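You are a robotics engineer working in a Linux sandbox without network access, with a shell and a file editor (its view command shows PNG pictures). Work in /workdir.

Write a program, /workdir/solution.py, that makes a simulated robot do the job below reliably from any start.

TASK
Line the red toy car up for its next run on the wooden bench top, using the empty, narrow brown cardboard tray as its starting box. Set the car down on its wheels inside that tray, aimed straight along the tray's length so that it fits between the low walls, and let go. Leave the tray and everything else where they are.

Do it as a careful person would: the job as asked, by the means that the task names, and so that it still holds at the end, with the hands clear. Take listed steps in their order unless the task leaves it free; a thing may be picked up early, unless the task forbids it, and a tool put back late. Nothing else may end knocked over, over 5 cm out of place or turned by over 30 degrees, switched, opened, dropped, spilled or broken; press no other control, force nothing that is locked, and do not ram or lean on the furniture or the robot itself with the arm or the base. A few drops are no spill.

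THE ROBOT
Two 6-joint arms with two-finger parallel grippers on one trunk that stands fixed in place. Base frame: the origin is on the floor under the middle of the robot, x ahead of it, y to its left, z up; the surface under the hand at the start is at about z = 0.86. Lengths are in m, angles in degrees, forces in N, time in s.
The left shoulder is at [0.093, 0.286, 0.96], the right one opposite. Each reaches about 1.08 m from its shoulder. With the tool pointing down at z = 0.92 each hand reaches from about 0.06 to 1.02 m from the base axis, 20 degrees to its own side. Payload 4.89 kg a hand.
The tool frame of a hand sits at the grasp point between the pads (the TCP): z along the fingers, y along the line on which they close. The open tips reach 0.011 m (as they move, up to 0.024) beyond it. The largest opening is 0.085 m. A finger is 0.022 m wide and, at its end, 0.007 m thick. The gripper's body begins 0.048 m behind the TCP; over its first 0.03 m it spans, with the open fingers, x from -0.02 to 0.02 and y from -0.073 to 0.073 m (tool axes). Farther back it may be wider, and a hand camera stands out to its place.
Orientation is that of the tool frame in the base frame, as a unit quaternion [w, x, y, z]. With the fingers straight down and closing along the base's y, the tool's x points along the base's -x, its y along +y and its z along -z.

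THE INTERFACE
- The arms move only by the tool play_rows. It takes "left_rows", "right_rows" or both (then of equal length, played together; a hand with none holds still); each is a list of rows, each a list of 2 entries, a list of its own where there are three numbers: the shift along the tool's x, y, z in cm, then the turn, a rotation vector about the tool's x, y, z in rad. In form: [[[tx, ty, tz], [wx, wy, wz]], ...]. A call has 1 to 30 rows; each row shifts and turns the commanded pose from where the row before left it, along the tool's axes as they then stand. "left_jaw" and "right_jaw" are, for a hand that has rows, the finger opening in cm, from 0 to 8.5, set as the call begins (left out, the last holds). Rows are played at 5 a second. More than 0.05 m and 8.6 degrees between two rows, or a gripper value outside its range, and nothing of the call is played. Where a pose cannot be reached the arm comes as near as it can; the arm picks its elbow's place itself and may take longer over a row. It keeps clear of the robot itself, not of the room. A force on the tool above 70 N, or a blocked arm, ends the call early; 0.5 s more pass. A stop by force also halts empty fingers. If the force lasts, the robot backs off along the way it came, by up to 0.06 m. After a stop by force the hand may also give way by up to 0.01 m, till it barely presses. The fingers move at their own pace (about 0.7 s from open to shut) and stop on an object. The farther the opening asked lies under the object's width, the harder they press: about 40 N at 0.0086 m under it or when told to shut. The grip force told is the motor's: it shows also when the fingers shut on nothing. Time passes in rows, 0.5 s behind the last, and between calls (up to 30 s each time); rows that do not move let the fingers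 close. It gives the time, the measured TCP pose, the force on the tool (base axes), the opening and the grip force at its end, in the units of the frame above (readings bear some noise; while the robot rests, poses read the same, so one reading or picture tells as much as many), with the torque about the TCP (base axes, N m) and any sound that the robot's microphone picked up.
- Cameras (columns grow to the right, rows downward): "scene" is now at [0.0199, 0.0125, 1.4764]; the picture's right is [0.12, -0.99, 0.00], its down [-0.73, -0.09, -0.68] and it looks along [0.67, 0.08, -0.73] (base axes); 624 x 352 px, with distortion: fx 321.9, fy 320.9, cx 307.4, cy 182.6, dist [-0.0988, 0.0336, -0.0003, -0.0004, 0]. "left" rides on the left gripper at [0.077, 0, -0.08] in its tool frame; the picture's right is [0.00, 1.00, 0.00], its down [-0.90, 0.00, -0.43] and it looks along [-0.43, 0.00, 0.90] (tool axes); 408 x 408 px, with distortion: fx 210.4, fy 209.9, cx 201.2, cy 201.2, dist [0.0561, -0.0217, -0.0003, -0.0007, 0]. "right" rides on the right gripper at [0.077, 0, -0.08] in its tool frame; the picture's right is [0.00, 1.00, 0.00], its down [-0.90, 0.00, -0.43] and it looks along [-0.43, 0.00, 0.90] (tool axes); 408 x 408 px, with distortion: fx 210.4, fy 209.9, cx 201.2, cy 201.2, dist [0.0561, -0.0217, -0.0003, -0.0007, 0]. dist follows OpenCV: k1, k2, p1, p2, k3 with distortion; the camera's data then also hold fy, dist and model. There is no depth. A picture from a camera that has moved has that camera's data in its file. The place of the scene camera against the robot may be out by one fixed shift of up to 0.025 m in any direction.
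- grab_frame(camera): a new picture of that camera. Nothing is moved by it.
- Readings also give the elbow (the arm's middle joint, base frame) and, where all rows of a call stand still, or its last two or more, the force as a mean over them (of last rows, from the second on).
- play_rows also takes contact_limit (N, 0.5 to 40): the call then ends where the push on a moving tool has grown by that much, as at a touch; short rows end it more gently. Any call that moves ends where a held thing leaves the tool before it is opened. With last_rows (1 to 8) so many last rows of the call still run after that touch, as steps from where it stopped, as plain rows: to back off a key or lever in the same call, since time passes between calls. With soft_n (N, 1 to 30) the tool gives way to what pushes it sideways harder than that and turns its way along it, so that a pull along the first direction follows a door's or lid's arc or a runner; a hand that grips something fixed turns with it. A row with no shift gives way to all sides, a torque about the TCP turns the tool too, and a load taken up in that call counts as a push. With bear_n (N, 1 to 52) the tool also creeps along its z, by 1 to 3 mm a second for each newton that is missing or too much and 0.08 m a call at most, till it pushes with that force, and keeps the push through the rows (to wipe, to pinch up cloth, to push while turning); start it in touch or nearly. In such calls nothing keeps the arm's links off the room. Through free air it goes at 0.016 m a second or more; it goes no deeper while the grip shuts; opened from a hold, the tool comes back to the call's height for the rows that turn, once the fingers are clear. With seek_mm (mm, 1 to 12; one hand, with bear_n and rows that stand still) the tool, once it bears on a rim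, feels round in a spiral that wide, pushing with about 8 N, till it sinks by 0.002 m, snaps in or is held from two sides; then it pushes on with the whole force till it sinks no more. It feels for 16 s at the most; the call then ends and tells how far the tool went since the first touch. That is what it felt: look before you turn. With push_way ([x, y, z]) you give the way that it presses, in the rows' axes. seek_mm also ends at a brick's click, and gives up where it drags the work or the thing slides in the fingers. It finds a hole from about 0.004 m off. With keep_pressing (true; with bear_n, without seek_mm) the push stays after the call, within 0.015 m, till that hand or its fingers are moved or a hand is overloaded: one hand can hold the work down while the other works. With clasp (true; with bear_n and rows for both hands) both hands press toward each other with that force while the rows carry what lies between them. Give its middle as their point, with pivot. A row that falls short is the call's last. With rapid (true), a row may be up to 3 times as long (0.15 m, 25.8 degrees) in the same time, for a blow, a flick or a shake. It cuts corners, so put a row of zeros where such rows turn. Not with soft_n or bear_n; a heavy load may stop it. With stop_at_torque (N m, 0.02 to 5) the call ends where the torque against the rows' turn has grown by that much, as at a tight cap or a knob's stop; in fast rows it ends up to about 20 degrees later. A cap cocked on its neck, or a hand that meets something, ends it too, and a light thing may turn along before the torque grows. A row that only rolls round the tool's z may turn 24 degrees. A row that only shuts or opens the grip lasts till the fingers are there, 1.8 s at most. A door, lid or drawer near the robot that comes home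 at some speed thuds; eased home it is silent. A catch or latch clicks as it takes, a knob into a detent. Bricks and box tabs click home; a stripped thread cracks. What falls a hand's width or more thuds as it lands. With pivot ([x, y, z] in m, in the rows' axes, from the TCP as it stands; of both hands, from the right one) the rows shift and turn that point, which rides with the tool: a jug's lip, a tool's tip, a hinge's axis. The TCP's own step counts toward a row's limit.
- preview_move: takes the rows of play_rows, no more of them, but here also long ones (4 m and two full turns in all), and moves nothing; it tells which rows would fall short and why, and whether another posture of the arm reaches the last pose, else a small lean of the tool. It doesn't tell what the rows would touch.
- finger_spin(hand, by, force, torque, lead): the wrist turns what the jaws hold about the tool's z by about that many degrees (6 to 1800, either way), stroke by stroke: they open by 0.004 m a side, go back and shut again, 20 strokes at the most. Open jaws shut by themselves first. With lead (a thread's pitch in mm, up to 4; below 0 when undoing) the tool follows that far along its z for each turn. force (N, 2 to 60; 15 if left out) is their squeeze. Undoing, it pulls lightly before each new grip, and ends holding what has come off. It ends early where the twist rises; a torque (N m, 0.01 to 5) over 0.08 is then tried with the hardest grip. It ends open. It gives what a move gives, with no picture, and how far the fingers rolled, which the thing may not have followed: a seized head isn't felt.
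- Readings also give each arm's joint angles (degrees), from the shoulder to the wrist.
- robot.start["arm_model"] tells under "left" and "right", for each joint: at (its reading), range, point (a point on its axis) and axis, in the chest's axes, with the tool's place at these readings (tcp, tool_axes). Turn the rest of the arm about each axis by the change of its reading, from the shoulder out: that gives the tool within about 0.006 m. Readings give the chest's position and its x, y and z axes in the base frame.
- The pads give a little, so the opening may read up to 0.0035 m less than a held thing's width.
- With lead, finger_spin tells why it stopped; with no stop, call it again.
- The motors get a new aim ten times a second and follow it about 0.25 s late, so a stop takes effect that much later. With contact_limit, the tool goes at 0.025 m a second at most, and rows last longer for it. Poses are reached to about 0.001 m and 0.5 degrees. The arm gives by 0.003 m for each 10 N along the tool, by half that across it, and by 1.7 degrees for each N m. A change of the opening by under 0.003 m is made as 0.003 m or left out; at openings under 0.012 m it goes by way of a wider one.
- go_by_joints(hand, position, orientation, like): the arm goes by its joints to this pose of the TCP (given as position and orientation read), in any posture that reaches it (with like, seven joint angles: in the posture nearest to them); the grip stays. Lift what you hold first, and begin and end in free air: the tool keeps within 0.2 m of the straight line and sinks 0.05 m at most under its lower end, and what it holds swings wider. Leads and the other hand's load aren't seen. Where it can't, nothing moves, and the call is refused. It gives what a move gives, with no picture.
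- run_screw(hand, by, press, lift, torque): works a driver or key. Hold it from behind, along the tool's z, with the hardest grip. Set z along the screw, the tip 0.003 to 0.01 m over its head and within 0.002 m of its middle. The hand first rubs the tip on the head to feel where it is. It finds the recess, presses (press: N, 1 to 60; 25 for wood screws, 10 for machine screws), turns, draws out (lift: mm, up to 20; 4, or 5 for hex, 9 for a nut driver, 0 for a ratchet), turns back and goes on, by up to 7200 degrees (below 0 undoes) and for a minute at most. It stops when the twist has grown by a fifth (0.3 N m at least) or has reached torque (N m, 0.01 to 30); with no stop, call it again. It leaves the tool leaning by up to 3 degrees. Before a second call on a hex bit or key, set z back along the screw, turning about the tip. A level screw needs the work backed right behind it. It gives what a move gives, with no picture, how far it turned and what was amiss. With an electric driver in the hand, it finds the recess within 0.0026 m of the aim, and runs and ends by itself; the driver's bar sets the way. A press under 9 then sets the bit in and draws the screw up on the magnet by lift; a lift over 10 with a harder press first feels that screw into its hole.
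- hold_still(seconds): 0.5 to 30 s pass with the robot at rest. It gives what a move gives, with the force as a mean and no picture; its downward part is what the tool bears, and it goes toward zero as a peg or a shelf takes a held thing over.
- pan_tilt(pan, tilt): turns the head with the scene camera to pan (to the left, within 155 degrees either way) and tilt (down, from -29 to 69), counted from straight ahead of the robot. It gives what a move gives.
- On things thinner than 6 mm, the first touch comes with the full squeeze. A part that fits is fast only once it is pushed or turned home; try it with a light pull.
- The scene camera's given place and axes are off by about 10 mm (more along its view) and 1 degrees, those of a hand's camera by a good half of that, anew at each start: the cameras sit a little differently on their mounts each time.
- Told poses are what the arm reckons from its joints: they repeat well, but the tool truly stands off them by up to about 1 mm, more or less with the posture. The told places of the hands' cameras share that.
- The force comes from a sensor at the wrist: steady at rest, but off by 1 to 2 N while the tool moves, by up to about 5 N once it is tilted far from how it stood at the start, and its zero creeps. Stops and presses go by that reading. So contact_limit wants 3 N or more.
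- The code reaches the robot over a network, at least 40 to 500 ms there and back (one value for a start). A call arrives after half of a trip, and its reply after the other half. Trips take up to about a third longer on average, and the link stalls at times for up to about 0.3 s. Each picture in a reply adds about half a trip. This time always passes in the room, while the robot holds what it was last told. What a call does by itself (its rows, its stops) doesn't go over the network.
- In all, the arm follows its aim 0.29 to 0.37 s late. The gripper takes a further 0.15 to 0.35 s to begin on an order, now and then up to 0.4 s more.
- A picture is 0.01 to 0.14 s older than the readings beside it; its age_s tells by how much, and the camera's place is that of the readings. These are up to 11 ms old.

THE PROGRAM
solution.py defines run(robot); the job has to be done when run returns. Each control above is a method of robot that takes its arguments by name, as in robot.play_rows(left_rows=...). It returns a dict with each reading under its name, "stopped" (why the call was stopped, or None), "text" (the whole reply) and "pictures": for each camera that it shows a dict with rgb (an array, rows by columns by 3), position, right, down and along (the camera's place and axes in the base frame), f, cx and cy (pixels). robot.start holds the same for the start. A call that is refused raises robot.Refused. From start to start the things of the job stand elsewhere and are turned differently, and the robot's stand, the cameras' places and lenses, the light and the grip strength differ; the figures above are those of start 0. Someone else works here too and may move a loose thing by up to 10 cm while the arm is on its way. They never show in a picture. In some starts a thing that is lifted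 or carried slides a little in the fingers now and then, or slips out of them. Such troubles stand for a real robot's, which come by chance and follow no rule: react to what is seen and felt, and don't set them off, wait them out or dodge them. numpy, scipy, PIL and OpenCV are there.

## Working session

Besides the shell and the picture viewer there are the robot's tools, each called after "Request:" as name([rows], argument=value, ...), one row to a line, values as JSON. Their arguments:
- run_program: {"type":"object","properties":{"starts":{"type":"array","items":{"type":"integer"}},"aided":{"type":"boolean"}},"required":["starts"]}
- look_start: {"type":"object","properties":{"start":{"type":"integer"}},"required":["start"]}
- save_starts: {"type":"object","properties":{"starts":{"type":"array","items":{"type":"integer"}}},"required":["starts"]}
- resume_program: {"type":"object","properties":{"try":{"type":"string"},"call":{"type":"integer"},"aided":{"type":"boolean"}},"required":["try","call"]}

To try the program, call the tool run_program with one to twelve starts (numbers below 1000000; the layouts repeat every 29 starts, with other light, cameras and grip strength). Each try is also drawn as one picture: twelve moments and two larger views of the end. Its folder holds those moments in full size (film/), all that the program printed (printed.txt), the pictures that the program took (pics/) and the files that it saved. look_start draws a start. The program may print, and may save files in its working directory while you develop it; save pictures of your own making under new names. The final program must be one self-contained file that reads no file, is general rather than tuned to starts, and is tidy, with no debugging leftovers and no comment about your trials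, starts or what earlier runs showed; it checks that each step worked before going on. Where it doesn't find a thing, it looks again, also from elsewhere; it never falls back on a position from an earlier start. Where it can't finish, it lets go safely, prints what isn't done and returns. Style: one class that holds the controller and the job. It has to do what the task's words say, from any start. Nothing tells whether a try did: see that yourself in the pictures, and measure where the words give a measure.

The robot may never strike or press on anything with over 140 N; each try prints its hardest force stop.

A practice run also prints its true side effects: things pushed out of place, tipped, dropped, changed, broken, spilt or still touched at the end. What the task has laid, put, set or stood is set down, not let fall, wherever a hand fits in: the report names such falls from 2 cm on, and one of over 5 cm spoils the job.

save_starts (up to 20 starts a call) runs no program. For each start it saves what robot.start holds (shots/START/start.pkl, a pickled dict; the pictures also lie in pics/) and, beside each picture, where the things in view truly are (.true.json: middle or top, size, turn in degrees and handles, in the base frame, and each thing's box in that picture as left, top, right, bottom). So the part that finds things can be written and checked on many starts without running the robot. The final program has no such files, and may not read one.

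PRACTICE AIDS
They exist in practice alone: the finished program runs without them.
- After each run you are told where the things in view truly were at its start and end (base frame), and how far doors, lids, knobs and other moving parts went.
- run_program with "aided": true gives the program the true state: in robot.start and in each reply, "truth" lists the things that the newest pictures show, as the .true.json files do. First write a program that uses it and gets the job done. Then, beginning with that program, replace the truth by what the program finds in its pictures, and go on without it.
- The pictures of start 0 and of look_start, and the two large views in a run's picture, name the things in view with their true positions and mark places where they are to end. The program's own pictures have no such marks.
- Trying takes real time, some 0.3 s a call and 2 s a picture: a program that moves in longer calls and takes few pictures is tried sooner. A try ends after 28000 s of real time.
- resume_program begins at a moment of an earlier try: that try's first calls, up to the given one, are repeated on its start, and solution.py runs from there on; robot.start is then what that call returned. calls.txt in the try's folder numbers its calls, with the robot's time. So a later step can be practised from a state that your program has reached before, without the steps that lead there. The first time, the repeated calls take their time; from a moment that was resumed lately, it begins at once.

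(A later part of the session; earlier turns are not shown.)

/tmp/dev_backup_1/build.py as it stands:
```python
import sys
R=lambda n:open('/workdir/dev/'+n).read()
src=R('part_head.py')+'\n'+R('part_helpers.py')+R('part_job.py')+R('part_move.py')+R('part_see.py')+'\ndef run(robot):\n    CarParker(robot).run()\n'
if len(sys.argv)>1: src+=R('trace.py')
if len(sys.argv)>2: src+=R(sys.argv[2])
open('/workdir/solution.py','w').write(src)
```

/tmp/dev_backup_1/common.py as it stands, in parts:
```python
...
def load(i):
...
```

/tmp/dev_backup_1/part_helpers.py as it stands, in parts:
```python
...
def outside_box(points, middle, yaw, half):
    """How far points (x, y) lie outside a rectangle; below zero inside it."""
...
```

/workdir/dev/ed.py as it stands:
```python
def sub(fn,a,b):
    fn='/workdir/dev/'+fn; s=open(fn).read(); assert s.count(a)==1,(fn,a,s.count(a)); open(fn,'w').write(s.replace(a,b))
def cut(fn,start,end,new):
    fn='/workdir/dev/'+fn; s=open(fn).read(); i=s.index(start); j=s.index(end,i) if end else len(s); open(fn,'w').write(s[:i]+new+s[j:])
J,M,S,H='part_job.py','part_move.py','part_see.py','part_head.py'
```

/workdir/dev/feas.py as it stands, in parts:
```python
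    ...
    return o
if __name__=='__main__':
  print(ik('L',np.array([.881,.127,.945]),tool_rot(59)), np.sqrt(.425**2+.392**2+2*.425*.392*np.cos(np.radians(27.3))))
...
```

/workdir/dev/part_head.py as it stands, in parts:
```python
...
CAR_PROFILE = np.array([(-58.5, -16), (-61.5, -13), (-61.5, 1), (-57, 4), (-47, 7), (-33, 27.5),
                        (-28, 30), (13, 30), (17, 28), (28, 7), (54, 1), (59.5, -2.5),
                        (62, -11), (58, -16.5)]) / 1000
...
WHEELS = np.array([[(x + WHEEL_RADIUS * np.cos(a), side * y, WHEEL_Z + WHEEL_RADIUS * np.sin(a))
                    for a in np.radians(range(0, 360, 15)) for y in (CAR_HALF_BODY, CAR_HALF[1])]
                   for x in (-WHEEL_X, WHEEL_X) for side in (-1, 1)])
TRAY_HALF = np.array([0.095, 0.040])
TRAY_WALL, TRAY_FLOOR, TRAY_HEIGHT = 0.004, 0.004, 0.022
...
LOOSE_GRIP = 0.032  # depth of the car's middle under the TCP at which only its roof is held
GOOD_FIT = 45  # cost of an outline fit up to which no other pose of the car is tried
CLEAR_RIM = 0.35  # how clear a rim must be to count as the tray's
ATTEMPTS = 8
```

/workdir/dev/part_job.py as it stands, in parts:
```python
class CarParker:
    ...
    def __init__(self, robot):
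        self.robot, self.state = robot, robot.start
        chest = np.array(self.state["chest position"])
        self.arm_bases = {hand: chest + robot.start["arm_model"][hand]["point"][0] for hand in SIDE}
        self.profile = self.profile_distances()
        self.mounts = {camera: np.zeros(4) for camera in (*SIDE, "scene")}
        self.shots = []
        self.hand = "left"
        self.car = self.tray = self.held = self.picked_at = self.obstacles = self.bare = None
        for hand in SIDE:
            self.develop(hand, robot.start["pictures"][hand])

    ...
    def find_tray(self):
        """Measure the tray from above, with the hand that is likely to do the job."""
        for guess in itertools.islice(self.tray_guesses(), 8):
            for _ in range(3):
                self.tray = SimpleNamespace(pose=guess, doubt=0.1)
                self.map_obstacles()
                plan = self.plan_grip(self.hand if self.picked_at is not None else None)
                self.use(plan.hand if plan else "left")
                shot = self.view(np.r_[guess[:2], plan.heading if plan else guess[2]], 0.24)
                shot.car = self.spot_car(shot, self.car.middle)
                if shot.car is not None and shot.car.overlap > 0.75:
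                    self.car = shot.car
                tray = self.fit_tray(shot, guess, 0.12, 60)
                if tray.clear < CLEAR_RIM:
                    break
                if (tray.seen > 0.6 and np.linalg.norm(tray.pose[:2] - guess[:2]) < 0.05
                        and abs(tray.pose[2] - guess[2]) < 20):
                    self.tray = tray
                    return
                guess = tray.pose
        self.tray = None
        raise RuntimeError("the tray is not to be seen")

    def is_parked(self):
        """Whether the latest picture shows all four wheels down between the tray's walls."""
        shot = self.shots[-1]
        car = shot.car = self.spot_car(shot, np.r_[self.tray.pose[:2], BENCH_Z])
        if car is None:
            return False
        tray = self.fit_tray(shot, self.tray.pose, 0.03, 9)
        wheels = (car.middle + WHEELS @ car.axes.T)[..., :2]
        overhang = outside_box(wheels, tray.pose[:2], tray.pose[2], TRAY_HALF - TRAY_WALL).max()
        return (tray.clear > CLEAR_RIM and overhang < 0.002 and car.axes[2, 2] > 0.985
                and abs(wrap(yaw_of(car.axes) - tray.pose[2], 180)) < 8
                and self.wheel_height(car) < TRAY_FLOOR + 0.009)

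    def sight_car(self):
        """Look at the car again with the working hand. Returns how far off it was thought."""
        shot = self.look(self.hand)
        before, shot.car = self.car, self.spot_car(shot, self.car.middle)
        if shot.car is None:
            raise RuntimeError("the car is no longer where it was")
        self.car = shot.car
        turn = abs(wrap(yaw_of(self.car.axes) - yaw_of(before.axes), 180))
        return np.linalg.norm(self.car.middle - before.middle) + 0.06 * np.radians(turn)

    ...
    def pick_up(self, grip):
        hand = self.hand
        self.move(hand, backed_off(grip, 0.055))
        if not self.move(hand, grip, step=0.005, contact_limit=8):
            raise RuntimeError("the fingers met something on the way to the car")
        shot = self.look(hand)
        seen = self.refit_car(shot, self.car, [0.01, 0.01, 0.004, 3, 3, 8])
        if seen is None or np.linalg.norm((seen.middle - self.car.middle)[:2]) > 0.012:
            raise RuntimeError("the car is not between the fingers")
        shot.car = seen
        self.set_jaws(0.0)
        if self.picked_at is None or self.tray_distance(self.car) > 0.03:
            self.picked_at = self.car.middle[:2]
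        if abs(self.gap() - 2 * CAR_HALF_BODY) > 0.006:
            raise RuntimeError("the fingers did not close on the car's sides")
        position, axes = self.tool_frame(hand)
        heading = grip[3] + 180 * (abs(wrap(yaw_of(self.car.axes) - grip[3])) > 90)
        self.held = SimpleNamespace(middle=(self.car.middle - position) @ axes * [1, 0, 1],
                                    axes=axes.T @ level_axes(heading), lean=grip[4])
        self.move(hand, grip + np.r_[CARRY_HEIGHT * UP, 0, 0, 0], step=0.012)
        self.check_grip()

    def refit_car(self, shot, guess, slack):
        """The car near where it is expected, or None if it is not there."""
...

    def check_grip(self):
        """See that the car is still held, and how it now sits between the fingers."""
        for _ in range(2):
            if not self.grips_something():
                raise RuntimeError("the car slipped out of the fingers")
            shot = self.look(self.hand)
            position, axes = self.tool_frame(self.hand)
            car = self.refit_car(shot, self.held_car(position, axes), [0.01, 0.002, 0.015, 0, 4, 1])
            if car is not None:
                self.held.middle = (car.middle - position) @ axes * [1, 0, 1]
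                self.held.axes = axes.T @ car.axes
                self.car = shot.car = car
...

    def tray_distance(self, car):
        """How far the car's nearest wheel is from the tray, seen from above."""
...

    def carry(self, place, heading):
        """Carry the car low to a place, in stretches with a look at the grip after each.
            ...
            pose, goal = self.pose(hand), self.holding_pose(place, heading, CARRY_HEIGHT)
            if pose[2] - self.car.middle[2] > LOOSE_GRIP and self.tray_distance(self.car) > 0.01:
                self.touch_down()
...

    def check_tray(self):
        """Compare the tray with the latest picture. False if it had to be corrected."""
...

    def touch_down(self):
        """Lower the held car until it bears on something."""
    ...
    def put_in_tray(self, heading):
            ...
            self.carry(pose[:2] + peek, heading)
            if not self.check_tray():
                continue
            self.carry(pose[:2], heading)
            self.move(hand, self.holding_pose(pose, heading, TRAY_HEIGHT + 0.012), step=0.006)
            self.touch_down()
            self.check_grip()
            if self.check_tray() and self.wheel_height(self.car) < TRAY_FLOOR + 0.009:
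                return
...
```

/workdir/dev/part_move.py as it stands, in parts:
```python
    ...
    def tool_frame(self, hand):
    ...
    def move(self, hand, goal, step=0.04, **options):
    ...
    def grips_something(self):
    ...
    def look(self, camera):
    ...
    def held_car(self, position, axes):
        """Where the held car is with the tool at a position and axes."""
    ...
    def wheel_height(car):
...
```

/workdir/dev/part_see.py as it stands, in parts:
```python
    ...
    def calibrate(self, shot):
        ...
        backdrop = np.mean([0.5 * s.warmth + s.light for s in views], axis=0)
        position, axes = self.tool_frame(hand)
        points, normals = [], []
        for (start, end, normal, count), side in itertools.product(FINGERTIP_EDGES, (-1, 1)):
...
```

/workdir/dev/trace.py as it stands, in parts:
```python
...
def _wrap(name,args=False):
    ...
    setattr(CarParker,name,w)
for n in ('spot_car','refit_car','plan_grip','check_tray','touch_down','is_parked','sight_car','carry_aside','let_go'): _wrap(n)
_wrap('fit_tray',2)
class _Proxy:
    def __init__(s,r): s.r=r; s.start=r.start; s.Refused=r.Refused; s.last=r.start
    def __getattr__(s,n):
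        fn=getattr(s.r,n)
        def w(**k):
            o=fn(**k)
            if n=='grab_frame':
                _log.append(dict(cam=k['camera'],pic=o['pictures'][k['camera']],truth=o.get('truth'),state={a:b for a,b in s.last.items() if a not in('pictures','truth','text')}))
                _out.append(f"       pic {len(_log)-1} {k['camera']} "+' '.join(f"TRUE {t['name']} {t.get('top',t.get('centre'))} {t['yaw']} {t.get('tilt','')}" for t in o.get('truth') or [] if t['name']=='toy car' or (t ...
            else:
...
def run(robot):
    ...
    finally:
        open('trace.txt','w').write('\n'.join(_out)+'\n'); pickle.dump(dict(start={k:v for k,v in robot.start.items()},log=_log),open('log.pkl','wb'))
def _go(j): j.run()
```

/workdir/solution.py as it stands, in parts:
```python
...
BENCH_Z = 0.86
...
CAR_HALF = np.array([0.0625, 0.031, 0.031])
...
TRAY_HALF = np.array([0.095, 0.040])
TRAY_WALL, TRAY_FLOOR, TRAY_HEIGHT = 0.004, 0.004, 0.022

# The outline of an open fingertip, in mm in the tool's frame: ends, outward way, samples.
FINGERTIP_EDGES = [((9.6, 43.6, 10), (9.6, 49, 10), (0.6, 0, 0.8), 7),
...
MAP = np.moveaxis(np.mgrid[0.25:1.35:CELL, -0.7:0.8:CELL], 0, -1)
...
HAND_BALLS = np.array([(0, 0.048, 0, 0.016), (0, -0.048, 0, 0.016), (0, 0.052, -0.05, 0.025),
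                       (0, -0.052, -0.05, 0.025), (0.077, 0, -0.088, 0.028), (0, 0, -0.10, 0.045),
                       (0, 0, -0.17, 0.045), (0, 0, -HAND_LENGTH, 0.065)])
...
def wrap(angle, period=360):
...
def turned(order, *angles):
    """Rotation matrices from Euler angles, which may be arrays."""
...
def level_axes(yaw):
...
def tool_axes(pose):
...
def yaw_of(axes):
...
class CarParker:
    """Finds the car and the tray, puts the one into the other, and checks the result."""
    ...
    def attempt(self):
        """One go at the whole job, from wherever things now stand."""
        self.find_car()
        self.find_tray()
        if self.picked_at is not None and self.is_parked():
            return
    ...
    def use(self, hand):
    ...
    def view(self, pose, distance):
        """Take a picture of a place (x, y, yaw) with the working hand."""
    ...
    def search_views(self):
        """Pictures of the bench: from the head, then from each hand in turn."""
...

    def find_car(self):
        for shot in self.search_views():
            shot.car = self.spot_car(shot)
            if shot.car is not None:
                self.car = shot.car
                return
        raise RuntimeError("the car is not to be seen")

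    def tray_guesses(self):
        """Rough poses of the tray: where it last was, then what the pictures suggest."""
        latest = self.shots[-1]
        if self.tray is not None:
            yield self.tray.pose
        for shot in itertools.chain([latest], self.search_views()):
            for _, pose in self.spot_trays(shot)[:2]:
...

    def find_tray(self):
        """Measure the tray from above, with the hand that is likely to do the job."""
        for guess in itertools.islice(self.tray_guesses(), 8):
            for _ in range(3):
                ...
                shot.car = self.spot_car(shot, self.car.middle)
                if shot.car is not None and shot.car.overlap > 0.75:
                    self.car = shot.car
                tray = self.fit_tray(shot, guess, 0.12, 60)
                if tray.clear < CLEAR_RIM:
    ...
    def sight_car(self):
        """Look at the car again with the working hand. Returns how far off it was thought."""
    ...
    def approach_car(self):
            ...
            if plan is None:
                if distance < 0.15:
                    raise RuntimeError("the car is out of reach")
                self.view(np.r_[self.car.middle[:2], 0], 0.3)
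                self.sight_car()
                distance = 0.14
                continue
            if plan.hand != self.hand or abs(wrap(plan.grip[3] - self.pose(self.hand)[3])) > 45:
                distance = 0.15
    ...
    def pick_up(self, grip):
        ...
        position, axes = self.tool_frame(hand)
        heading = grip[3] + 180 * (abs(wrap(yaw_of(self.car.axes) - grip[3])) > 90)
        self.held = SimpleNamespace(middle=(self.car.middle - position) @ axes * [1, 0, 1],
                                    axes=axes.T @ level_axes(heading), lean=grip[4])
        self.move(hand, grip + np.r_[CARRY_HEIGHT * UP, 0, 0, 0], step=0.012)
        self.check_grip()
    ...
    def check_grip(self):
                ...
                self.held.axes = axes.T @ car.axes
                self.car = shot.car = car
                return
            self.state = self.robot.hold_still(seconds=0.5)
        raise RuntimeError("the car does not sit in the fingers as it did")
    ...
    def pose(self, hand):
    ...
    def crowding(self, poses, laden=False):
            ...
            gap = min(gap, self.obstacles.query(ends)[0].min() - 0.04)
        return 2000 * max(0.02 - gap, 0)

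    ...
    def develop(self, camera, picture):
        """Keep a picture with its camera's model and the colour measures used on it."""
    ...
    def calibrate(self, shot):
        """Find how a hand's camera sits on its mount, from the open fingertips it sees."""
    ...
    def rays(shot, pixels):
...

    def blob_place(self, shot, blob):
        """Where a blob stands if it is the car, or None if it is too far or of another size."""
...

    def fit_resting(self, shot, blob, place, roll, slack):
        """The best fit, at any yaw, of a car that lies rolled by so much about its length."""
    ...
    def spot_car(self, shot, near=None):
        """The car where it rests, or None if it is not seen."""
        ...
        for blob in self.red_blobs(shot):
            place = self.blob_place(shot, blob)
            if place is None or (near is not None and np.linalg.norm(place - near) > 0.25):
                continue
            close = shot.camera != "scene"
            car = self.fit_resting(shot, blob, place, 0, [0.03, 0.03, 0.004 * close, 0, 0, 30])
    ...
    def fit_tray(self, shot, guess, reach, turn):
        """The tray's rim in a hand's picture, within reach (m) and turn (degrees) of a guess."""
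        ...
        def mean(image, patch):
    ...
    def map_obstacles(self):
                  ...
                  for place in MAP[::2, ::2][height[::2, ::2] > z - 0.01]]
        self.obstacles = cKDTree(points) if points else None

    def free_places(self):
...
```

```bash
cd /workdir/dev; python3 - <<'E'
from ed import *
cut(J,'    def find_car(self):','    def tray_guesses','''    def find_car(self):
        """Spot the car, then look down on it and its neighbours from high above."""
        for shot in self.search_views():
            self.car = shot.car = self.spot_car(shot)
            if self.car is not None:
                self.use("left" if self.car.middle[1] > -0.02 else "right")
                self.view(np.r_[self.car.middle[:2], 0], 0.38)
                self.sight_car()
                return shot
        raise RuntimeError("the car is not to be seen")

''')
sub(J,'''        self.find_car()
        self.find_tray()
''','''        overview = self.find_car()
        self.find_tray(overview)
''')
sub(J,'''    def tray_guesses(self):
        """Rough poses of the tray: where it last was, then what the pictures suggest."""
        latest = self.shots[-1]
''','''    def tray_guesses(self, overview):
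        """Rough poses of the tray: where it last was, then what the pictures suggest."""
''')
sub(J,'itertools.chain([latest], self.search_views())','itertools.chain([overview], self.search_views())')
sub(J,'def find_tray(self):','def find_tray(self, overview):')
sub(J,'self.tray_guesses(), 8','self.tray_guesses(overview), 8')
sub(J,'''                if shot.car is not None and shot.car.overlap > 0.75:
                    self.car = shot.car
''','')
sub(J,'''                if distance < 0.15:
                    raise RuntimeError("the car is out of reach")
                self.view(np.r_[self.car.middle[:2], 0], 0.3)
                self.sight_car()
                distance = 0.14
                continue
''','''                raise RuntimeError("the car is out of reach")
''')
sub(J,'''        heading = grip[3] + 180 * (abs(wrap(yaw_of(self.car.axes) - grip[3])) > 90)
        self.held = SimpleNamespace(middle=(self.car.middle - position) @ axes * [1, 0, 1],
                                    axes=axes.T @ level_axes(heading), lean=grip[4])
''','''        heading = grip[3] + 180 * (abs(wrap(yaw_of(seen.axes) - grip[3])) > 90)
        squared = turned("ZY", heading, -np.degrees(np.arcsin(seen.axes[2, 0])))
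        self.held = SimpleNamespace(middle=(seen.middle - position) @ axes * [1, 0, 1],
                                    axes=axes.T @ squared, lean=grip[4])
''')
sub(J,'''                self.car = shot.car = car
                return
''','''                level_lean = np.degrees(np.arctan2(-self.held.axes[0, 2], -self.held.axes[2, 2]))
                if abs(level_lean - self.held.lean) > 7:
                    self.held.lean = level_lean
                self.car = shot.car = car
                return
''')
sub(M,'return 2000 * max(0.02 - gap, 0)','return 2000 * max(0.02 - gap, 0) + 8000 * max(0.004 - gap, 0)')
sub(S,'''        self.obstacles = cKDTree(points) if points else None
''','''        for place in self.spot_bottles():
            self.bare &= np.linalg.norm(MAP - place, axis=-1) > BOTTLE_RADIUS
            points += [place @ np.eye(2, 3) + level_axes(turn) @ [BOTTLE_RADIUS, 0, BENCH_Z + z]
                       for turn in range(0, 360, 30) for z in np.linspace(0.02, BOTTLE_HEIGHT, 12)]
        self.obstacles = cKDTree(points) if points else None

    def spot_bottles(self):
        """Places of clear bottles, which the bench shines through, told by their blue caps."""
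        for shot in self.shots:
            if not shot.jaws_open or shot.eye[2] < BENCH_Z + BOTTLE_HEIGHT + 0.05:
                continue
            blue = (shot.warmth < np.percentile(shot.warmth, 10) - 0.22) & (shot.light > np.log(70))
            labels, count = ndimage.label(ndimage.binary_opening(blue, np.ones((3, 3))))
            for cap in (labels == k for k in range(1, count + 1)):
                place, area = self.blob_at_height(shot, cap, BOTTLE_HEIGHT - 0.005)
                if 0.0005 < area < 0.003 and np.linalg.norm(place - shot.eye) < 0.45:
                    yield place[:2]
''')
cut(S,'    def blob_place(self, shot, blob):','    def fit_resting','''    def blob_at_height(self, shot, blob, height):
        """The place and the area of a blob, if it lies so high over the bench."""
        ray = self.rays(shot, np.argwhere(blob).mean(axis=0)[::-1])[0]
        depth = (BENCH_Z + height - shot.eye[2]) / min(ray[2], -1e-3)
        return (shot.eye + depth * ray,
                blob.sum() * (depth / shot.lens[0, 0]) ** 2 * (ray @ shot.axes[2]) ** 3)

''')
sub(S,'''            place = self.blob_place(shot, blob)
            if place is None or (near is not None and np.linalg.norm(place - near) > 0.25):
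                continue
''','''            place, area = self.blob_at_height(shot, blob, 0.038)
            place[2] = BENCH_Z + CAR_HALF[2]
            if (not 0.001 < area < 0.011 or np.linalg.norm(place[:2]) > 1.25
                    or (near is not None and np.linalg.norm(place - near) > 0.25)):
                continue
''')
sub(H,'''TRAY_WALL, TRAY_FLOOR, TRAY_HEIGHT = 0.004, 0.004, 0.022
''','''TRAY_WALL, TRAY_FLOOR, TRAY_HEIGHT = 0.004, 0.004, 0.022
BOTTLE_RADIUS, BOTTLE_HEIGHT = 0.03, 0.162
''')
sub('trace.py','''_wrap('fit_tray',2)
''','''_wrap('fit_tray',2)
_poses=[]
_follow=CarParker.follow
def _fol(self,hand,poses,**o):
    _poses.append((hand,np.vstack([self.pose(hand),poses]),self.held is not None,len(_log)))
    return _follow(self,hand,poses,**o)
CarParker.follow=_fol
''')
sub('trace.py','log=_log)','log=_log,poses=_poses)')
E
cat >> summ.py <<'E'
    if 'poses' in d:
        import importlib.util
        if 'S' not in globals():
            spec=importlib.util.spec_from_file_location('sol','/workdir/solution.py'); S=importlib.util.module_from_spec(spec); spec.loader.exec_module(S)
        T={}
        for tt in [d['start'].get('truth')]+[l['truth'] for l in d['log']]:
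            for t in tt or []:
                if 'centre' in t: T.setdefault(t['name'],np.array(t['centre'][:2]))
        if 'egg boiler lid' not in T: continue
        B=T['egg boiler lid']
        obs={'boiler':[(B,0.09,0.99),(B,0.045,1.03),(B+[-0.06,0.077],0.025,0.90)],'bottle':[(B+[0.232,0.08],0.03,0.99),(B+[0.232,0.08],0.018,1.022)],'duck':[(T.get('rubber duck',B*0),0.042,0.935)],'sugar':[(B+[0.366,0.186],0.07,0.885)],'bowl':[(B+[0.416,0.433],0.07,0.92)]}
        def cyl(p,c,r,z1):
            dd=np.linalg.norm(p[...,:2]-c,axis=-1)-r; h=p[...,2]-z1
            return np.hypot(np.maximum(dd,0),np.maximum(h,0))+np.minimum(np.maximum(dd,h),0)
        res={}
        for hand,P,held,k in d['poses']:
            b=P[:,None,:3]+np.einsum('pij,bj->pbi',S.tool_axes(P),S.HAND_BALLS[:,:3]); r=S.HAND_BALLS[:,3]
            if held:
                e=np.stack([P[:,:3]+x*S.level_axes(P[:,3])[...,0]-[0,0,0.02] for x in(-.035,.035)],1); b=np.concatenate([b,e],1); r=np.r_[r,0.035,0.035]
            for n,cs in obs.items():
                g=min((cyl(b,*c)-r).min() for c in cs)
                if g<res.get(n,(9,))[0]: res[n]=(g,k)
        print('      clear',' '.join(f"{n} {g*1000:.0f}@{k}" for n,(g,k) in res.items() if g<0.05), re.findall(r'plan (\w+ cost [-\d]+) \[[^\]]*?([-\d.]+ +[-\d.]+) +0\. *\]',tr)[-1])
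E
python3 build.py dev; cd ..; for s in 47 48; do echo == $s; cut -c1-135 runs/010_start$s/trace.txt | sed 's/TRUE //g; s/toy car/C/; s/egg tray/T/' | grep -v sight_car | grep -B4 -A3 -E "check_tray\(\) (False|True)|touch_down|carry_aside" | grep -v "^--" | head -58; done
```

```text
== 47
       pic 17 right C [0.733, 0.127, 0.934] 65.0 11 T [0.746, 0.164, 0.864] -114.0 
  75.3 refit_car() car[0.7331 0.1251 0.9404] yaw 62.2 tilt 3.0 cost 74 ov 0.77
  75.3 fit_tray(0.005, 1.5) tray[ 0.7482  0.168  65.75  ] sc 0.980 merit 0.25 seen 0.47 clear 0.53
  75.3 fit_tray(0.13, 45) tray[ 0.7479  0.168  65.5   ] sc 0.980 merit 0.25 seen 0.47 clear 0.53
  75.3 check_tray() False
       pic 18 right C [0.728, 0.125, 0.933] 66.0 11 T [0.746, 0.164, 0.864] -114.0 
  77.2 refit_car() car[0.7274 0.1226 0.9394] yaw 62.1 tilt 3.2 cost 78 ov 0.76
  77.2 fit_tray(0.005, 1.5) tray[ 0.7488  0.1679 66.5   ] sc 0.980 merit 0.24 seen 0.46 clear 0.52
  77.2 fit_tray(0.13, 45) tray[ 0.7487  0.1682 66.25  ] sc 0.980 merit 0.24 seen 0.46 clear 0.52
  77.2 check_tray() True
       pic 19 right C [0.741, 0.155, 0.929] 66.0 10 T [0.746, 0.164, 0.864] -114.0 
  79.3 refit_car() car[0.7405 0.1535 0.936 ] yaw 62.1 tilt 4.9 cost 64 ov 0.77
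       pic 20 right C [0.748, 0.171, 0.934] 66.0 10 T [0.746, 0.164, 0.864] -114.0 
  80.5 refit_car() car[0.7475 0.1686 0.9409] yaw 62.2 tilt 4.5 cost 63 ov 0.76
  84.8 STOP stopped in row 10 (right hand): the force on the tool changed by as much as was asked; the
  84.8 touch_down() None
       pic 21 right C [0.749, 0.17, 0.901] 66.0 10 T [0.746, 0.164, 0.864] -114.0 
  84.8 refit_car() car[0.7489 0.1688 0.9084] yaw 61.7 tilt 4.2 cost 68 ov 0.75
  84.8 fit_tray(0.005, 1.5) tray[ 0.7472  0.1667 65.75  ] sc 0.985 merit 0.19 seen 0.33 clear 0.57
  84.8 fit_tray(0.13, 45) tray[ 0.7472  0.1667 65.75  ] sc 0.985 merit 0.19 seen 0.33 clear 0.57
  84.8 check_tray() True
       pic 22 right C [0.748, 0.17, 0.932] 66.0 10 T [0.746, 0.164, 0.864] -114.0 
  87.0 refit_car() car[0.7483 0.1683 0.9388] yaw 61.9 tilt 4.2 cost 79 ov 0.78
       pic 23 right C [0.735, 0.139, 0.932] 66.0 10 T [0.746, 0.164, 0.864] -114.0 
       pic 24 right C [0.727, 0.124, 0.933] 66.0 10 T [0.746, 0.164, 0.864] -114.0 
  89.8 refit_car() car[0.7269 0.1222 0.9402] yaw 62.2 tilt 4.6 cost 79 ov 0.78
  89.8 fit_tray(0.005, 1.5) tray[ 0.7484  0.1681 66.25  ] sc 0.980 merit 0.23 seen 0.46 clear 0.51
  89.8 fit_tray(0.13, 45) tray[ 0.7483  0.1683 66.    ] sc 0.980 merit 0.24 seen 0.46 clear 0.51
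  89.8 check_tray() True
       pic 25 right C [0.742, 0.154, 0.932] 66.0 10 T [0.746, 0.164, 0.864] -114.0 
  91.8 refit_car() car[0.7406 0.1522 0.9386] yaw 61.6 tilt 5.1 cost 67 ov 0.76
       pic 26 right C [0.749, 0.171, 0.934] 66.0 10 T [0.746, 0.164, 0.864] -114.0 
  93.1 refit_car() car[0.7482 0.1696 0.9412] yaw 62.2 tilt 4.5 cost 71 ov 0.76
  97.3 STOP stopped in row 10 (right hand): the force on the tool changed by as much as was asked; the
  97.3 touch_down() None
       pic 27 right C [0.749, 0.169, 0.901] 66.0 10 T [0.746, 0.164, 0.864] -114.0 
  97.3 refit_car() car[0.7486 0.168  0.9078] yaw 61.6 tilt 4.3 cost 67 ov 0.76
  97.3 fit_tray(0.005, 1.5) tray[ 0.7475  0.1665 66.25  ] sc 0.985 merit 0.20 seen 0.35 clear 0.57
  97.3 fit_tray(0.13, 45) tray[ 0.8607  0.1212 46.5   ] sc 0.950 merit 0.08 seen 0.40 clear 0.20
  97.3 check_tray() True
       pic 28 right C [0.749, 0.169, 0.932] 66.0 10 T [0.746, 0.164, 0.864] -114.0 
  99.5 refit_car() car[0.7484 0.1675 0.9387] yaw 61.7 tilt 4.4 cost 62 ov 0.77
       pic 29 right C [0.734, 0.14, 0.933] 66.0 10 T [0.746, 0.164, 0.864] -114.0 
       pic 30 right C [0.728, 0.125, 0.931] 66.0 10 T [0.746, 0.164, 0.864] -114.0 
 102.3 refit_car() car[0.7269 0.1228 0.9374] yaw 61.9 tilt 5.1 cost 67 ov 0.77
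 102.3 fit_tray(0.005, 1.5) tray[ 0.749   0.1689 66.25  ] sc 0.975 merit 0.24 seen 0.47 clear 0.50
 102.3 fit_tray(0.13, 45) tray[ 0.7489  0.1685 66.25  ] sc 0.980 merit 0.24 seen 0.47 clear 0.50
 102.3 check_tray() True
       pic 31 right C [0.741, 0.155, 0.933] 66.0 9 T [0.746, 0.164, 0.864] -114.0 
 104.3 refit_car() car[0.7405 0.153  0.9394] yaw 62.1 tilt 5.5 cost 64 ov 0.77
       pic 32 right C [0.748, 0.17, 0.933] 66.0 9 T [0.746, 0.164, 0.864] -114.0 
 105.6 refit_car() car[0.7477 0.168  0.9403] yaw 62.1 tilt 5.7 cost 73 ov 0.76
 109.7 STOP stopped in row 10 (right hand): the force on the tool changed by as much as was asked; the
 109.7 touch_down() None
       pic 33 right C [0.749, 0.171, 0.9] 66.0 9 T [0.746, 0.164, 0.864] -114.0 
 109.7 refit_car() car[0.7485 0.1692 0.9083] yaw 61.3 tilt 5.8 cost 65 ov 0.75
 109.7 fit_tray(0.005, 1.5) tray[ 0.7475  0.1665 66.    ] sc 0.990 merit 0.21 seen 0.42 clear 0.52
 109.7 fit_tray(0.13, 45) tray[ 0.864   0.1241 46.    ] sc 0.960 merit 0.08 seen 0.41 clear 0.19
== 48
       pic 20 left C [0.769, 0.038, 0.94] 57.0 0 T [0.731, 0.345, 0.864] -123.0 
  75.0 refit_car() car[0.7684 0.039  0.937 ] yaw 58.1 tilt 1.3 cost 47 ov 0.82
       pic 21 left C [0.77, -0.001, 0.94] 57.0 0 T [0.731, 0.345, 0.864] -123.0 
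  76.4 refit_car() car[0.7691 0.0003 0.9376] yaw 58.0 tilt 1.6 cost 48 ov 0.83
  76.4 carry_aside() None
  81.2 STOP stopped in row 20 (left hand): the force on the tool changed by as much as was asked; the 
  81.2 touch_down() None
  85.8 let_go() None
       pic 22 scene C [0.77, -0.001, 0.891] 57.0 0 T [0.731, 0.345, 0.864] -123.0 
  92.2 spot_car() car[0.7266 0.0095 0.891 ] yaw 50.8 tilt 0.0 cost 21 ov 0.71
       pic 33 left C [0.758, 0.386, 0.941] 57.0 1 T [0.731, 0.345, 0.864] -123.0 
 123.2 refit_car() car[0.7576 0.3866 0.9373] yaw 56.4 tilt 0.7 cost 43 ov 0.81
 123.2 fit_tray(0.005, 1.5) tray[ 0.7292  0.3461 57.    ] sc 0.990 merit 0.15 seen 0.33 clear 0.47
 123.2 fit_tray(0.13, 45) tray[ 0.8494  0.3345 44.75  ] sc 0.950 merit 0.12 seen 1.00 clear 0.12
 123.2 check_tray() True
       pic 34 left C [0.739, 0.359, 0.941] 57.0 0 T [0.731, 0.345, 0.864] -123.0 
 125.2 refit_car() car[0.7395 0.3596 0.9376] yaw 56.5 tilt 0.3 cost 43 ov 0.81
       pic 35 left C [0.731, 0.344, 0.94] 57.0 0 T [0.731, 0.345, 0.864] -123.0 
 126.3 refit_car() car[0.7306 0.3448 0.9367] yaw 56.6 tilt 0.4 cost 44 ov 0.81
 131.1 STOP stopped in row 14 (left hand): the force on the tool changed by as much as was asked; the 
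 131.1 touch_down() None
       pic 36 left C [0.731, 0.345, 0.895] 57.0 0 T [0.731, 0.345, 0.864] -123.0 
 131.1 refit_car() car[0.7308 0.3452 0.8919] yaw 56.7 tilt 3.2 cost 41 ov 0.80
 131.1 fit_tray(0.005, 1.5) tray[ 0.7288  0.3455 56.5   ] sc 1.000 merit 0.32 seen 0.61 clear 0.52
 131.1 fit_tray(0.13, 45) tray[ 0.729   0.3458 56.5   ] sc 1.000 merit 0.31 seen 0.61 clear 0.52
 131.1 check_tray() True
 136.4 let_go() None
       pic 37 left C [0.731, 0.345, 0.895] 57.0 0 T [0.731, 0.345, 0.864] -123.0 
 137.6 spot_car() car[0.7297 0.3428 0.8934] yaw -122.9 tilt 0.0 cost 41 ov 0.78
```

```bash
cd /workdir; cut -c1-135 runs/010_start47/trace.txt | sed 's/TRUE //g; s/toy car/C/; s/egg tray/T/' | grep -v sight_car | awk '/DROP/{p=1} p' | head -26; python3 - <<'E'
import pickle,numpy as np,cv2
d=pickle.load(open('runs/010_start47/log.pkl','rb')); e=pickle.load(open('runs/010_start48/log.pkl','rb'))
k=[i for i,l in enumerate(e['log'])]
ims=[d['log'][i]['pic']['rgb'] for i in (13,14,21)]+[e['log'][i]['pic']['rgb'] for i in (17,18,33)]
ims=[i[...,::-1] for i in ims]
cv2.imwrite('/tmp/a.png',np.vstack([np.hstack(ims[:3]),np.hstack(ims[3:])]))
E
grep -n -B3 -A1 "clear 0.34" runs/010_start48/trace.txt | cut -c1-140
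```

```text
DROP
  44.1 let_go() None
       pic 10 scene C [0.794, 0.112, 0.902] 45.0 25 T [0.752, 0.166, 0.864] -116.0 
  50.6 spot_car() car[0.7578 0.0848 0.891 ] yaw -139.3 tilt 0.0 cost 28 ov 0.62
  50.6 plan_grip() plan right cost -8 [   0.756    0.084    0.907 -139.294   -5.       0.   ] -> 245
       pic 11 right C [0.794, 0.112, 0.902] 45.0 25 T [0.752, 0.166, 0.864] -116.0 
  55.6 spot_car() car[0.7943 0.1136 0.9044] yaw 45.3 tilt 33.8 cost 45 ov 0.83
  55.6 fit_tray(0.12, 60) tray[ 0.7538  0.1692 64.5   ] sc 1.000 merit 0.39 seen 0.71 clear 0.55
  55.6 spot_car() car[0.7943 0.1136 0.9044] yaw 45.3 tilt 33.8 cost 45 ov 0.83
  55.6 fit_tray(0.03, 9) tray[ 0.7538  0.1692 64.5   ] sc 1.000 merit 0.39 seen 0.71 clear 0.55
  55.6 is_parked() False
  55.6 plan_grip() plan right cost -4 [  0.792   0.111   0.921 225.305 -10.      0.   ] -> 244
       pic 12 right C [0.794, 0.112, 0.902] 45.0 25 T [0.752, 0.166, 0.864] -116.0 
  59.7 spot_car() car[0.7962 0.1136 0.9012] yaw 45.1 tilt 22.6 cost 29 ov 0.87
  59.7 plan_grip() plan right cost -4 [  0.794   0.111   0.918 225.126 -10.      0.   ] -> 244
       pic 13 right C [0.794, 0.112, 0.902] 45.0 25 T [0.752, 0.166, 0.864] -116.0 
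  62.2 spot_car() car[0.7963 0.1131 0.9014] yaw 46.0 tilt 21.1 cost 39 ov 0.88
       pic 14 right C [0.794, 0.112, 0.902] 45.0 25 T [0.752, 0.166, 0.864] -116.0 
  67.6 refit_car() car[0.7961 0.1117 0.8995] yaw 46.2 tilt 18.7 cost 36 ov 0.90
       pic 15 right C [0.794, 0.112, 0.943] 46.0 14 T [0.746, 0.164, 0.864] -114.0 
  72.2 refit_car() car[0.7921 0.1096 0.9412] yaw 45.9 tilt 1.4 cost 62 ov 0.84
  72.2 fit_tray(0.012, 3) tray[ 0.7539  0.1696 64.5   ] sc 1.000 merit 0.39 seen 0.71 clear 0.55
       pic 16 right C [0.763, 0.119, 0.939] 56.0 11 T [0.746, 0.164, 0.864] -114.0 
  73.9 refit_car() car[0.7618 0.1169 0.9438] yaw 54.7 tilt 2.6 cost 65 ov 0.79
       pic 17 right C [0.733, 0.127, 0.934] 65.0 11 T [0.746, 0.164, 0.864] -114.0 
  75.3 refit_car() car[0.7331 0.1251 0.9404] yaw 62.2 tilt 3.0 cost 74 ov 0.77
49-  64.3 fit_tray(0.012, 3) tray[ 0.7367  0.3408 57.25  ] sc 1.005 merit 0.44 seen 0.62 clear 0.71
50-       pic 15 left TRUE toy car [0.764, 0.382, 0.94] 57.0 1 TRUE egg tray [0.731, 0.345, 0.864] -123.0 
51-  65.8 refit_car() car[0.7626 0.3831 0.9382] yaw 58.5 tilt 2.8 cost 56 ov 0.78
52:  65.8 fit_tray(0.005, 1.5) tray[ 0.7299  0.3453 55.75  ] sc 1.025 merit 0.10 seen 0.33 clear 0.34
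53-  65.8 fit_tray(0.13, 45) tray[ 0.6631  0.425  46.25  ] sc 1.050 merit 0.10 seen 0.61 clear 0.17
```

View /tmp/a.png

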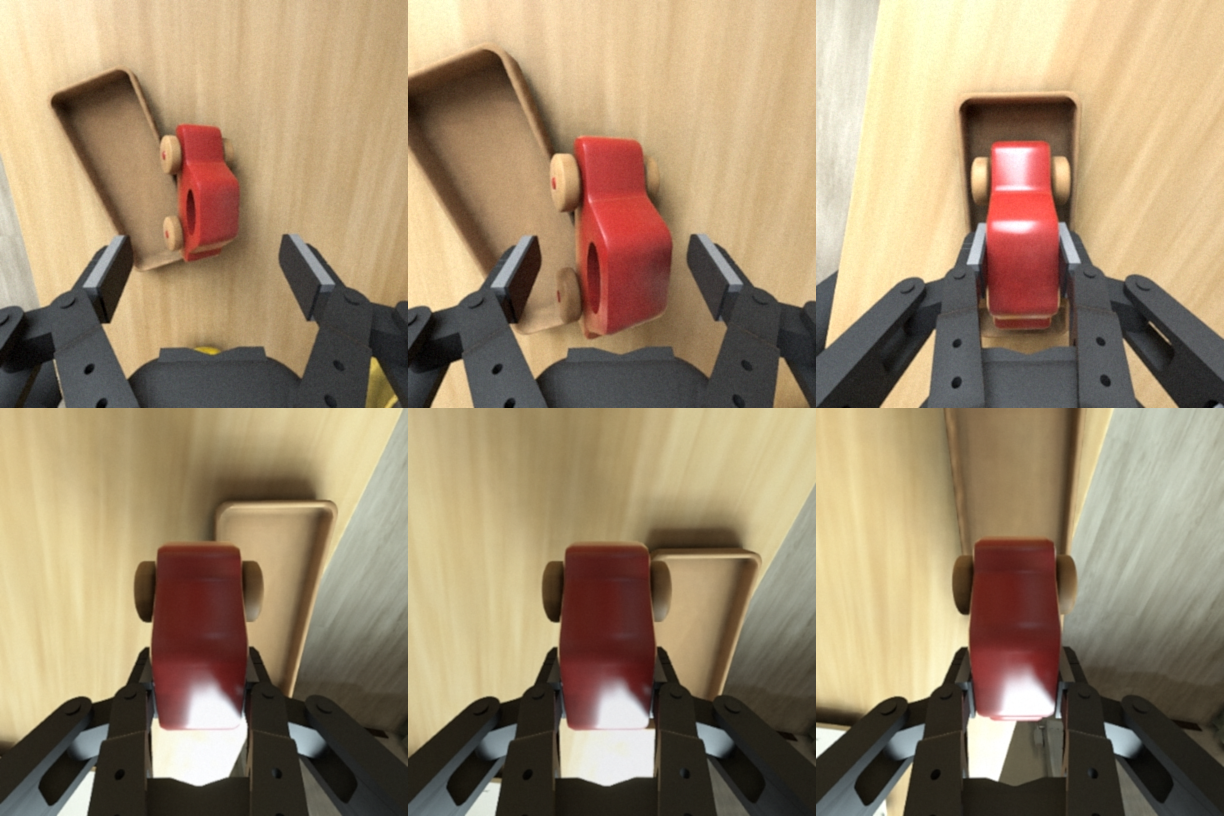

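```bash
cd /workdir/dev; nproc; cat > t_check.py <<'E'
import sys,pickle,numpy as np,cv2,glob,re
import importlib.util
spec=importlib.util.spec_from_file_location('sol','/workdir/solution.py'); S=importlib.util.module_from_spec(spec); spec.loader.exec_module(S)
from types import SimpleNamespace as N
from multiprocessing import Pool
def one(f):
    d=pickle.load(open(f+'/log.pkl','rb')); tr=open(f+'/trace.txt').read().split('\n')
    ks=[];k=None
    for ln in tr:
        m=re.match(r'\s+pic (\d+)',ln)
        if m:k=int(m[1])
        if 'fit_tray(0.005' in ln: ks.append(k)
    j=S.CarParker(N(start=d['start'])); out=[]; rng=np.random.default_rng(1)
    for i,l in enumerate(d['log']):
        j.state=l['state']; sh=j.develop(l['cam'],l['pic'])
        if sh.jaws_open: j.calibrate(sh)
        if i in ks[:2]:
            T=l['truth']; c=[t for t in T if t['name']=='toy car'][0]; t=[t for t in T if t['name']=='egg tray'][0]
            sh.car=N(middle=np.array(c['centre']),axes=S.level_axes(c['yaw'])); tp=np.r_[t.get('top',t.get('centre'))[:2],t['yaw']]
            h=j.fit_tray(sh,tp,0.005,1.5); r=[]
            for n in range(8):
                a=rng.uniform(0,6.28); m=rng.uniform(0.012,0.1)
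                dl=np.r_[m*np.cos(a),m*np.sin(a)]
                p=tp+np.r_[S.level_axes(tp[2])[:2,:2]@dl,rng.uniform(-15,15)*(n%2)]
                g=j.fit_tray(sh,p,0.005,1.5); r.append((g.clear,g.seen,g.merit,*dl))
            out.append((f[-7:],ks.index(i),h.clear,h.seen,h.merit,np.array(r)))
    return out
if __name__=='__main__':
    R=sum(Pool(4).map(one,sys.argv[1:]),[])
    for o in R: print(o[0],o[1],'true clear %.2f seen %.2f merit %.2f'%o[2:5],'null',np.round(np.sort(o[5][:,0])[::-1][:4],2),'worst',np.round(o[5][np.argmax(o[5][:,0])],3))
E
time python3 t_check.py /workdir/runs/009_start*
```

```text
2
start29 0 true clear 0.55 seen 0.34 merit 0.19 null [0.56 0.44 0.22 0.21] worst [ 0.559  0.316  0.175 -0.095 -0.007]
start29 1 true clear 0.42 seen 0.67 merit 0.28 null [0.25 0.23 0.19 0.19] worst [ 0.246  0.399  0.098 -0.022 -0.002]
start30 0 true clear 0.82 seen 0.38 merit 0.31 null [0.58 0.2  0.13 0.12] worst [ 0.585  0.418  0.243 -0.023  0.007]
start30 1 true clear 0.55 seen 0.41 merit 0.23 null [0.28 0.25 0.14 0.13] worst [ 0.28   0.499  0.138 -0.022 -0.002]
start31 0 true clear 0.70 seen 0.46 merit 0.32 null [0.47 0.4  0.21 0.11] worst [ 0.474  0.534  0.252 -0.023  0.007]
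start31 1 true clear 0.55 seen 0.43 merit 0.24 null [0.32 0.19 0.19 0.13] worst [ 0.325  0.387  0.125 -0.022 -0.002]
start32 0 true clear 0.54 seen 0.28 merit 0.15 null [0.5  0.2  0.17 0.14] worst [ 0.495  0.271  0.132 -0.023  0.007]
start32 1 true clear 0.63 seen 0.46 merit 0.29 null [0.4  0.24 0.18 0.17] worst [ 0.399  0.433  0.169 -0.057 -0.003]
start33 0 true clear 0.65 seen 0.34 merit 0.22 null [0.48 0.28 0.26 0.14] worst [ 0.482  0.406  0.194 -0.023  0.007]
start33 1 true clear 0.66 seen 0.41 merit 0.27 null [0.31 0.22 0.21 0.16] worst [ 0.314  0.491  0.148 -0.022 -0.002]
start34 0 true clear 0.73 seen 0.33 merit 0.24 null [0.73 0.16 0.13 0.13] worst [ 0.727  0.305  0.215 -0.023  0.007]
start34 1 true clear 0.63 seen 0.36 merit 0.22 null [0.29 0.29 0.13 0.12] worst [ 0.286  0.438  0.124 -0.057 -0.003]
start35 0 true clear 0.43 seen 0.36 merit 0.15 null [0.47 0.39 0.17 0.08] worst [ 0.471  0.329  0.154 -0.095 -0.007]
start35 1 true clear 0.63 seen 0.34 merit 0.22 null [0.33 0.28 0.13 0.11] worst [ 0.328  0.289  0.095 -0.022 -0.002]
start36 0 true clear 0.68 seen 0.40 merit 0.27 null [0.53 0.25 0.14 0.11] worst [ 0.53   0.388  0.203 -0.023  0.007]
start37 0 true clear 0.64 seen 0.33 merit 0.21 null [0.67 0.38 0.25 0.08] worst [ 0.668  0.293  0.191 -0.095 -0.007]
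start37 1 true clear 0.54 seen 0.55 merit 0.30 null [0.21 0.18 0.18 0.15] worst [ 0.213  0.358  0.076 -0.022 -0.002]
start38 0 true clear 0.75 seen 0.46 merit 0.34 null [0.56 0.14 0.13 0.09] worst [ 0.564  0.36   0.203 -0.023  0.007]
start38 1 true clear 0.59 seen 0.47 merit 0.28 null [0.4  0.16 0.13 0.11] worst [ 0.403  0.323  0.13  -0.022 -0.002]
start39 0 true clear 0.81 seen 0.31 merit 0.25 null [0.73 0.19 0.13 0.1 ] worst [ 0.733  0.298  0.211 -0.023  0.007]
start39 1 true clear 0.69 seen 0.55 merit 0.38 null [0.25 0.16 0.14 0.13] worst [ 0.253  0.553  0.134 -0.022 -0.002]
start40 0 true clear 0.68 seen 0.34 merit 0.23 null [0.22 0.16 0.14 0.11] worst [ 0.219  0.236  0.049 -0.023  0.007]
start40 1 true clear 0.48 seen 0.43 merit 0.21 null [0.19 0.18 0.16 0.13] worst [0.191 0.384 0.071 0.057 0.014]
real	0m28.683s
user	0m51.366s
sys	0m3.368s
```

```bash
cd /workdir/dev; python3 - <<'E'
from ed import *
cut(J,'    def check_tray(self):','    def touch_down','''    def tray_has_moved(self, sideways, turn):
        """Whether the latest picture shows the tray off its place by more than is allowed."""
        shot, pose = self.shots[-1], self.tray.pose
        tray, elsewhere = self.fit_tray(shot, pose, 0.012, 3), self.fit_tray(shot, pose, 0.13, 45)
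        if (elsewhere.clear > 0.45 and elsewhere.seen > 0.2
                and elsewhere.merit > 1.3 * tray.merit + 0.02):
            tray = elsewhere
        if tray.clear < 0.8 * self.clear_rim:
            self.tray.doubt = 0.1
            self.clear_rim *= 0.75
            raise RuntimeError("the tray is no longer where it was")
        change = np.abs((tray.pose - pose) @ level_axes(pose[2]))
        moved = (change > [0.016, sideways, turn]).any()
        if moved:
            self.tray = tray
        return moved

''')
sub(J,'''            if not self.check_tray():
                continue
            self.carry(pose[:2], heading)
''','''            if self.tray_has_moved(0.003, 2.5):
                continue
            self.carry(pose[:2], heading)
            if self.tray_has_moved(0.008, 5):
                continue
''')
sub(J,'''            if self.check_tray() and self.wheel_height(self.car) < TRAY_FLOOR + 0.009:''','''            if self.wheel_height(self.car) < WHEELS_DOWN and not self.tray_has_moved(0.008, 5):''')
sub(J,'if tray.clear < CLEAR_RIM:','if tray.clear < self.clear_rim:')
sub(J,'''        self.tray = None
        raise RuntimeError("the tray is not''','''        self.tray = None
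        self.clear_rim *= 0.75
        raise RuntimeError("the tray is not''')
cut(J,'        wheels = (car.middle + WHEELS @ car.axes.T)[..., :2]\n        overhang','    def sight_car','''        corners = np.vstack([*WHEELS, np.insert(CAR_PROFILE, 1, 0, axis=1)])
        overhang = outside_box((car.middle + corners @ car.axes.T)[:, :2],
                               tray.pose[:2], tray.pose[2], TRAY_HALF - TRAY_WALL).max()
        return (tray.clear > self.clear_rim and overhang < 0.003 and car.axes[2, 2] > 0.985
                and abs(wrap(yaw_of(car.axes) - tray.pose[2], 180)) < 5
                and self.wheel_height(car) < WHEELS_DOWN)

''')
sub(J,'''        self.hand = "left"
''','''        self.hand = "left"
        self.clear_rim = 0.35  # how clear a rim must be; less is asked after each miss
''')
sub(H,'''CLEAR_RIM = 0.35  # how clear a rim must be to count as the tray's\n''','')
sub(H,'''LOOSE_GRIP''','''WHEELS_DOWN = (TRAY_FLOOR + TRAY_HEIGHT) / 2  # lower wheels are on the floor, not on the rim
LOOSE_GRIP''')
cut(J,'        position, axes = self.tool_frame(hand)\n        heading = grip[3]','        self.move(hand, grip + np.r_','''        self.held = SimpleNamespace(lean=grip[4])
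        self.note_hold(seen)
''')
cut(J,'    def check_grip(self):','    def tray_distance','''    def note_hold(self, car):
        """Note how the car sits in the fingers, which centre it and square it to their faces."""
        position, axes = self.tool_frame(self.hand)
        nose = car.axes[:, 0] @ axes * [1, 0, 1]
        nose /= np.linalg.norm(nose)
        side = np.array([0, np.sign(car.axes[:, 1] @ axes[:, 1]), 0])
        roof = np.cross(nose, side)
        self.held.middle = (car.middle - position) @ axes * [1, 0, 1]
        self.held.axes = np.c_[nose, side, roof]
        level_lean = np.degrees(np.arctan2(-roof[0], -roof[2]))
        if abs(level_lean - self.held.lean) > 7:
            self.held.lean = level_lean

    def check_grip(self):
        """See that the car is still held, and how it now sits between the fingers."""
        for _ in range(2):
            if not self.grips_something():
                raise RuntimeError("the car slipped out of the fingers")
            shot = self.look(self.hand)
            expected = self.held_car(*self.tool_frame(self.hand))
            shot.car = self.refit_car(shot, expected, [0.01, 0.002, 0.015, 0, 4, 1])
            if shot.car is not None:
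                self.car = shot.car
                self.note_hold(shot.car)
                return
            self.state = self.robot.hold_still(seconds=0.5)
        raise RuntimeError("the car does not sit in the fingers as it did")

''')
sub('trace.py',"'check_tray'","'tray_has_moved'")
sub('summ.py',"fit_tray\\(0.005.*clear","fit_tray\\(0.012, 3.*clear")
sub('summ.py',"check_tray() False","tray_has_moved() True")
E
python3 build.py dev
```

```text
(no output)
```

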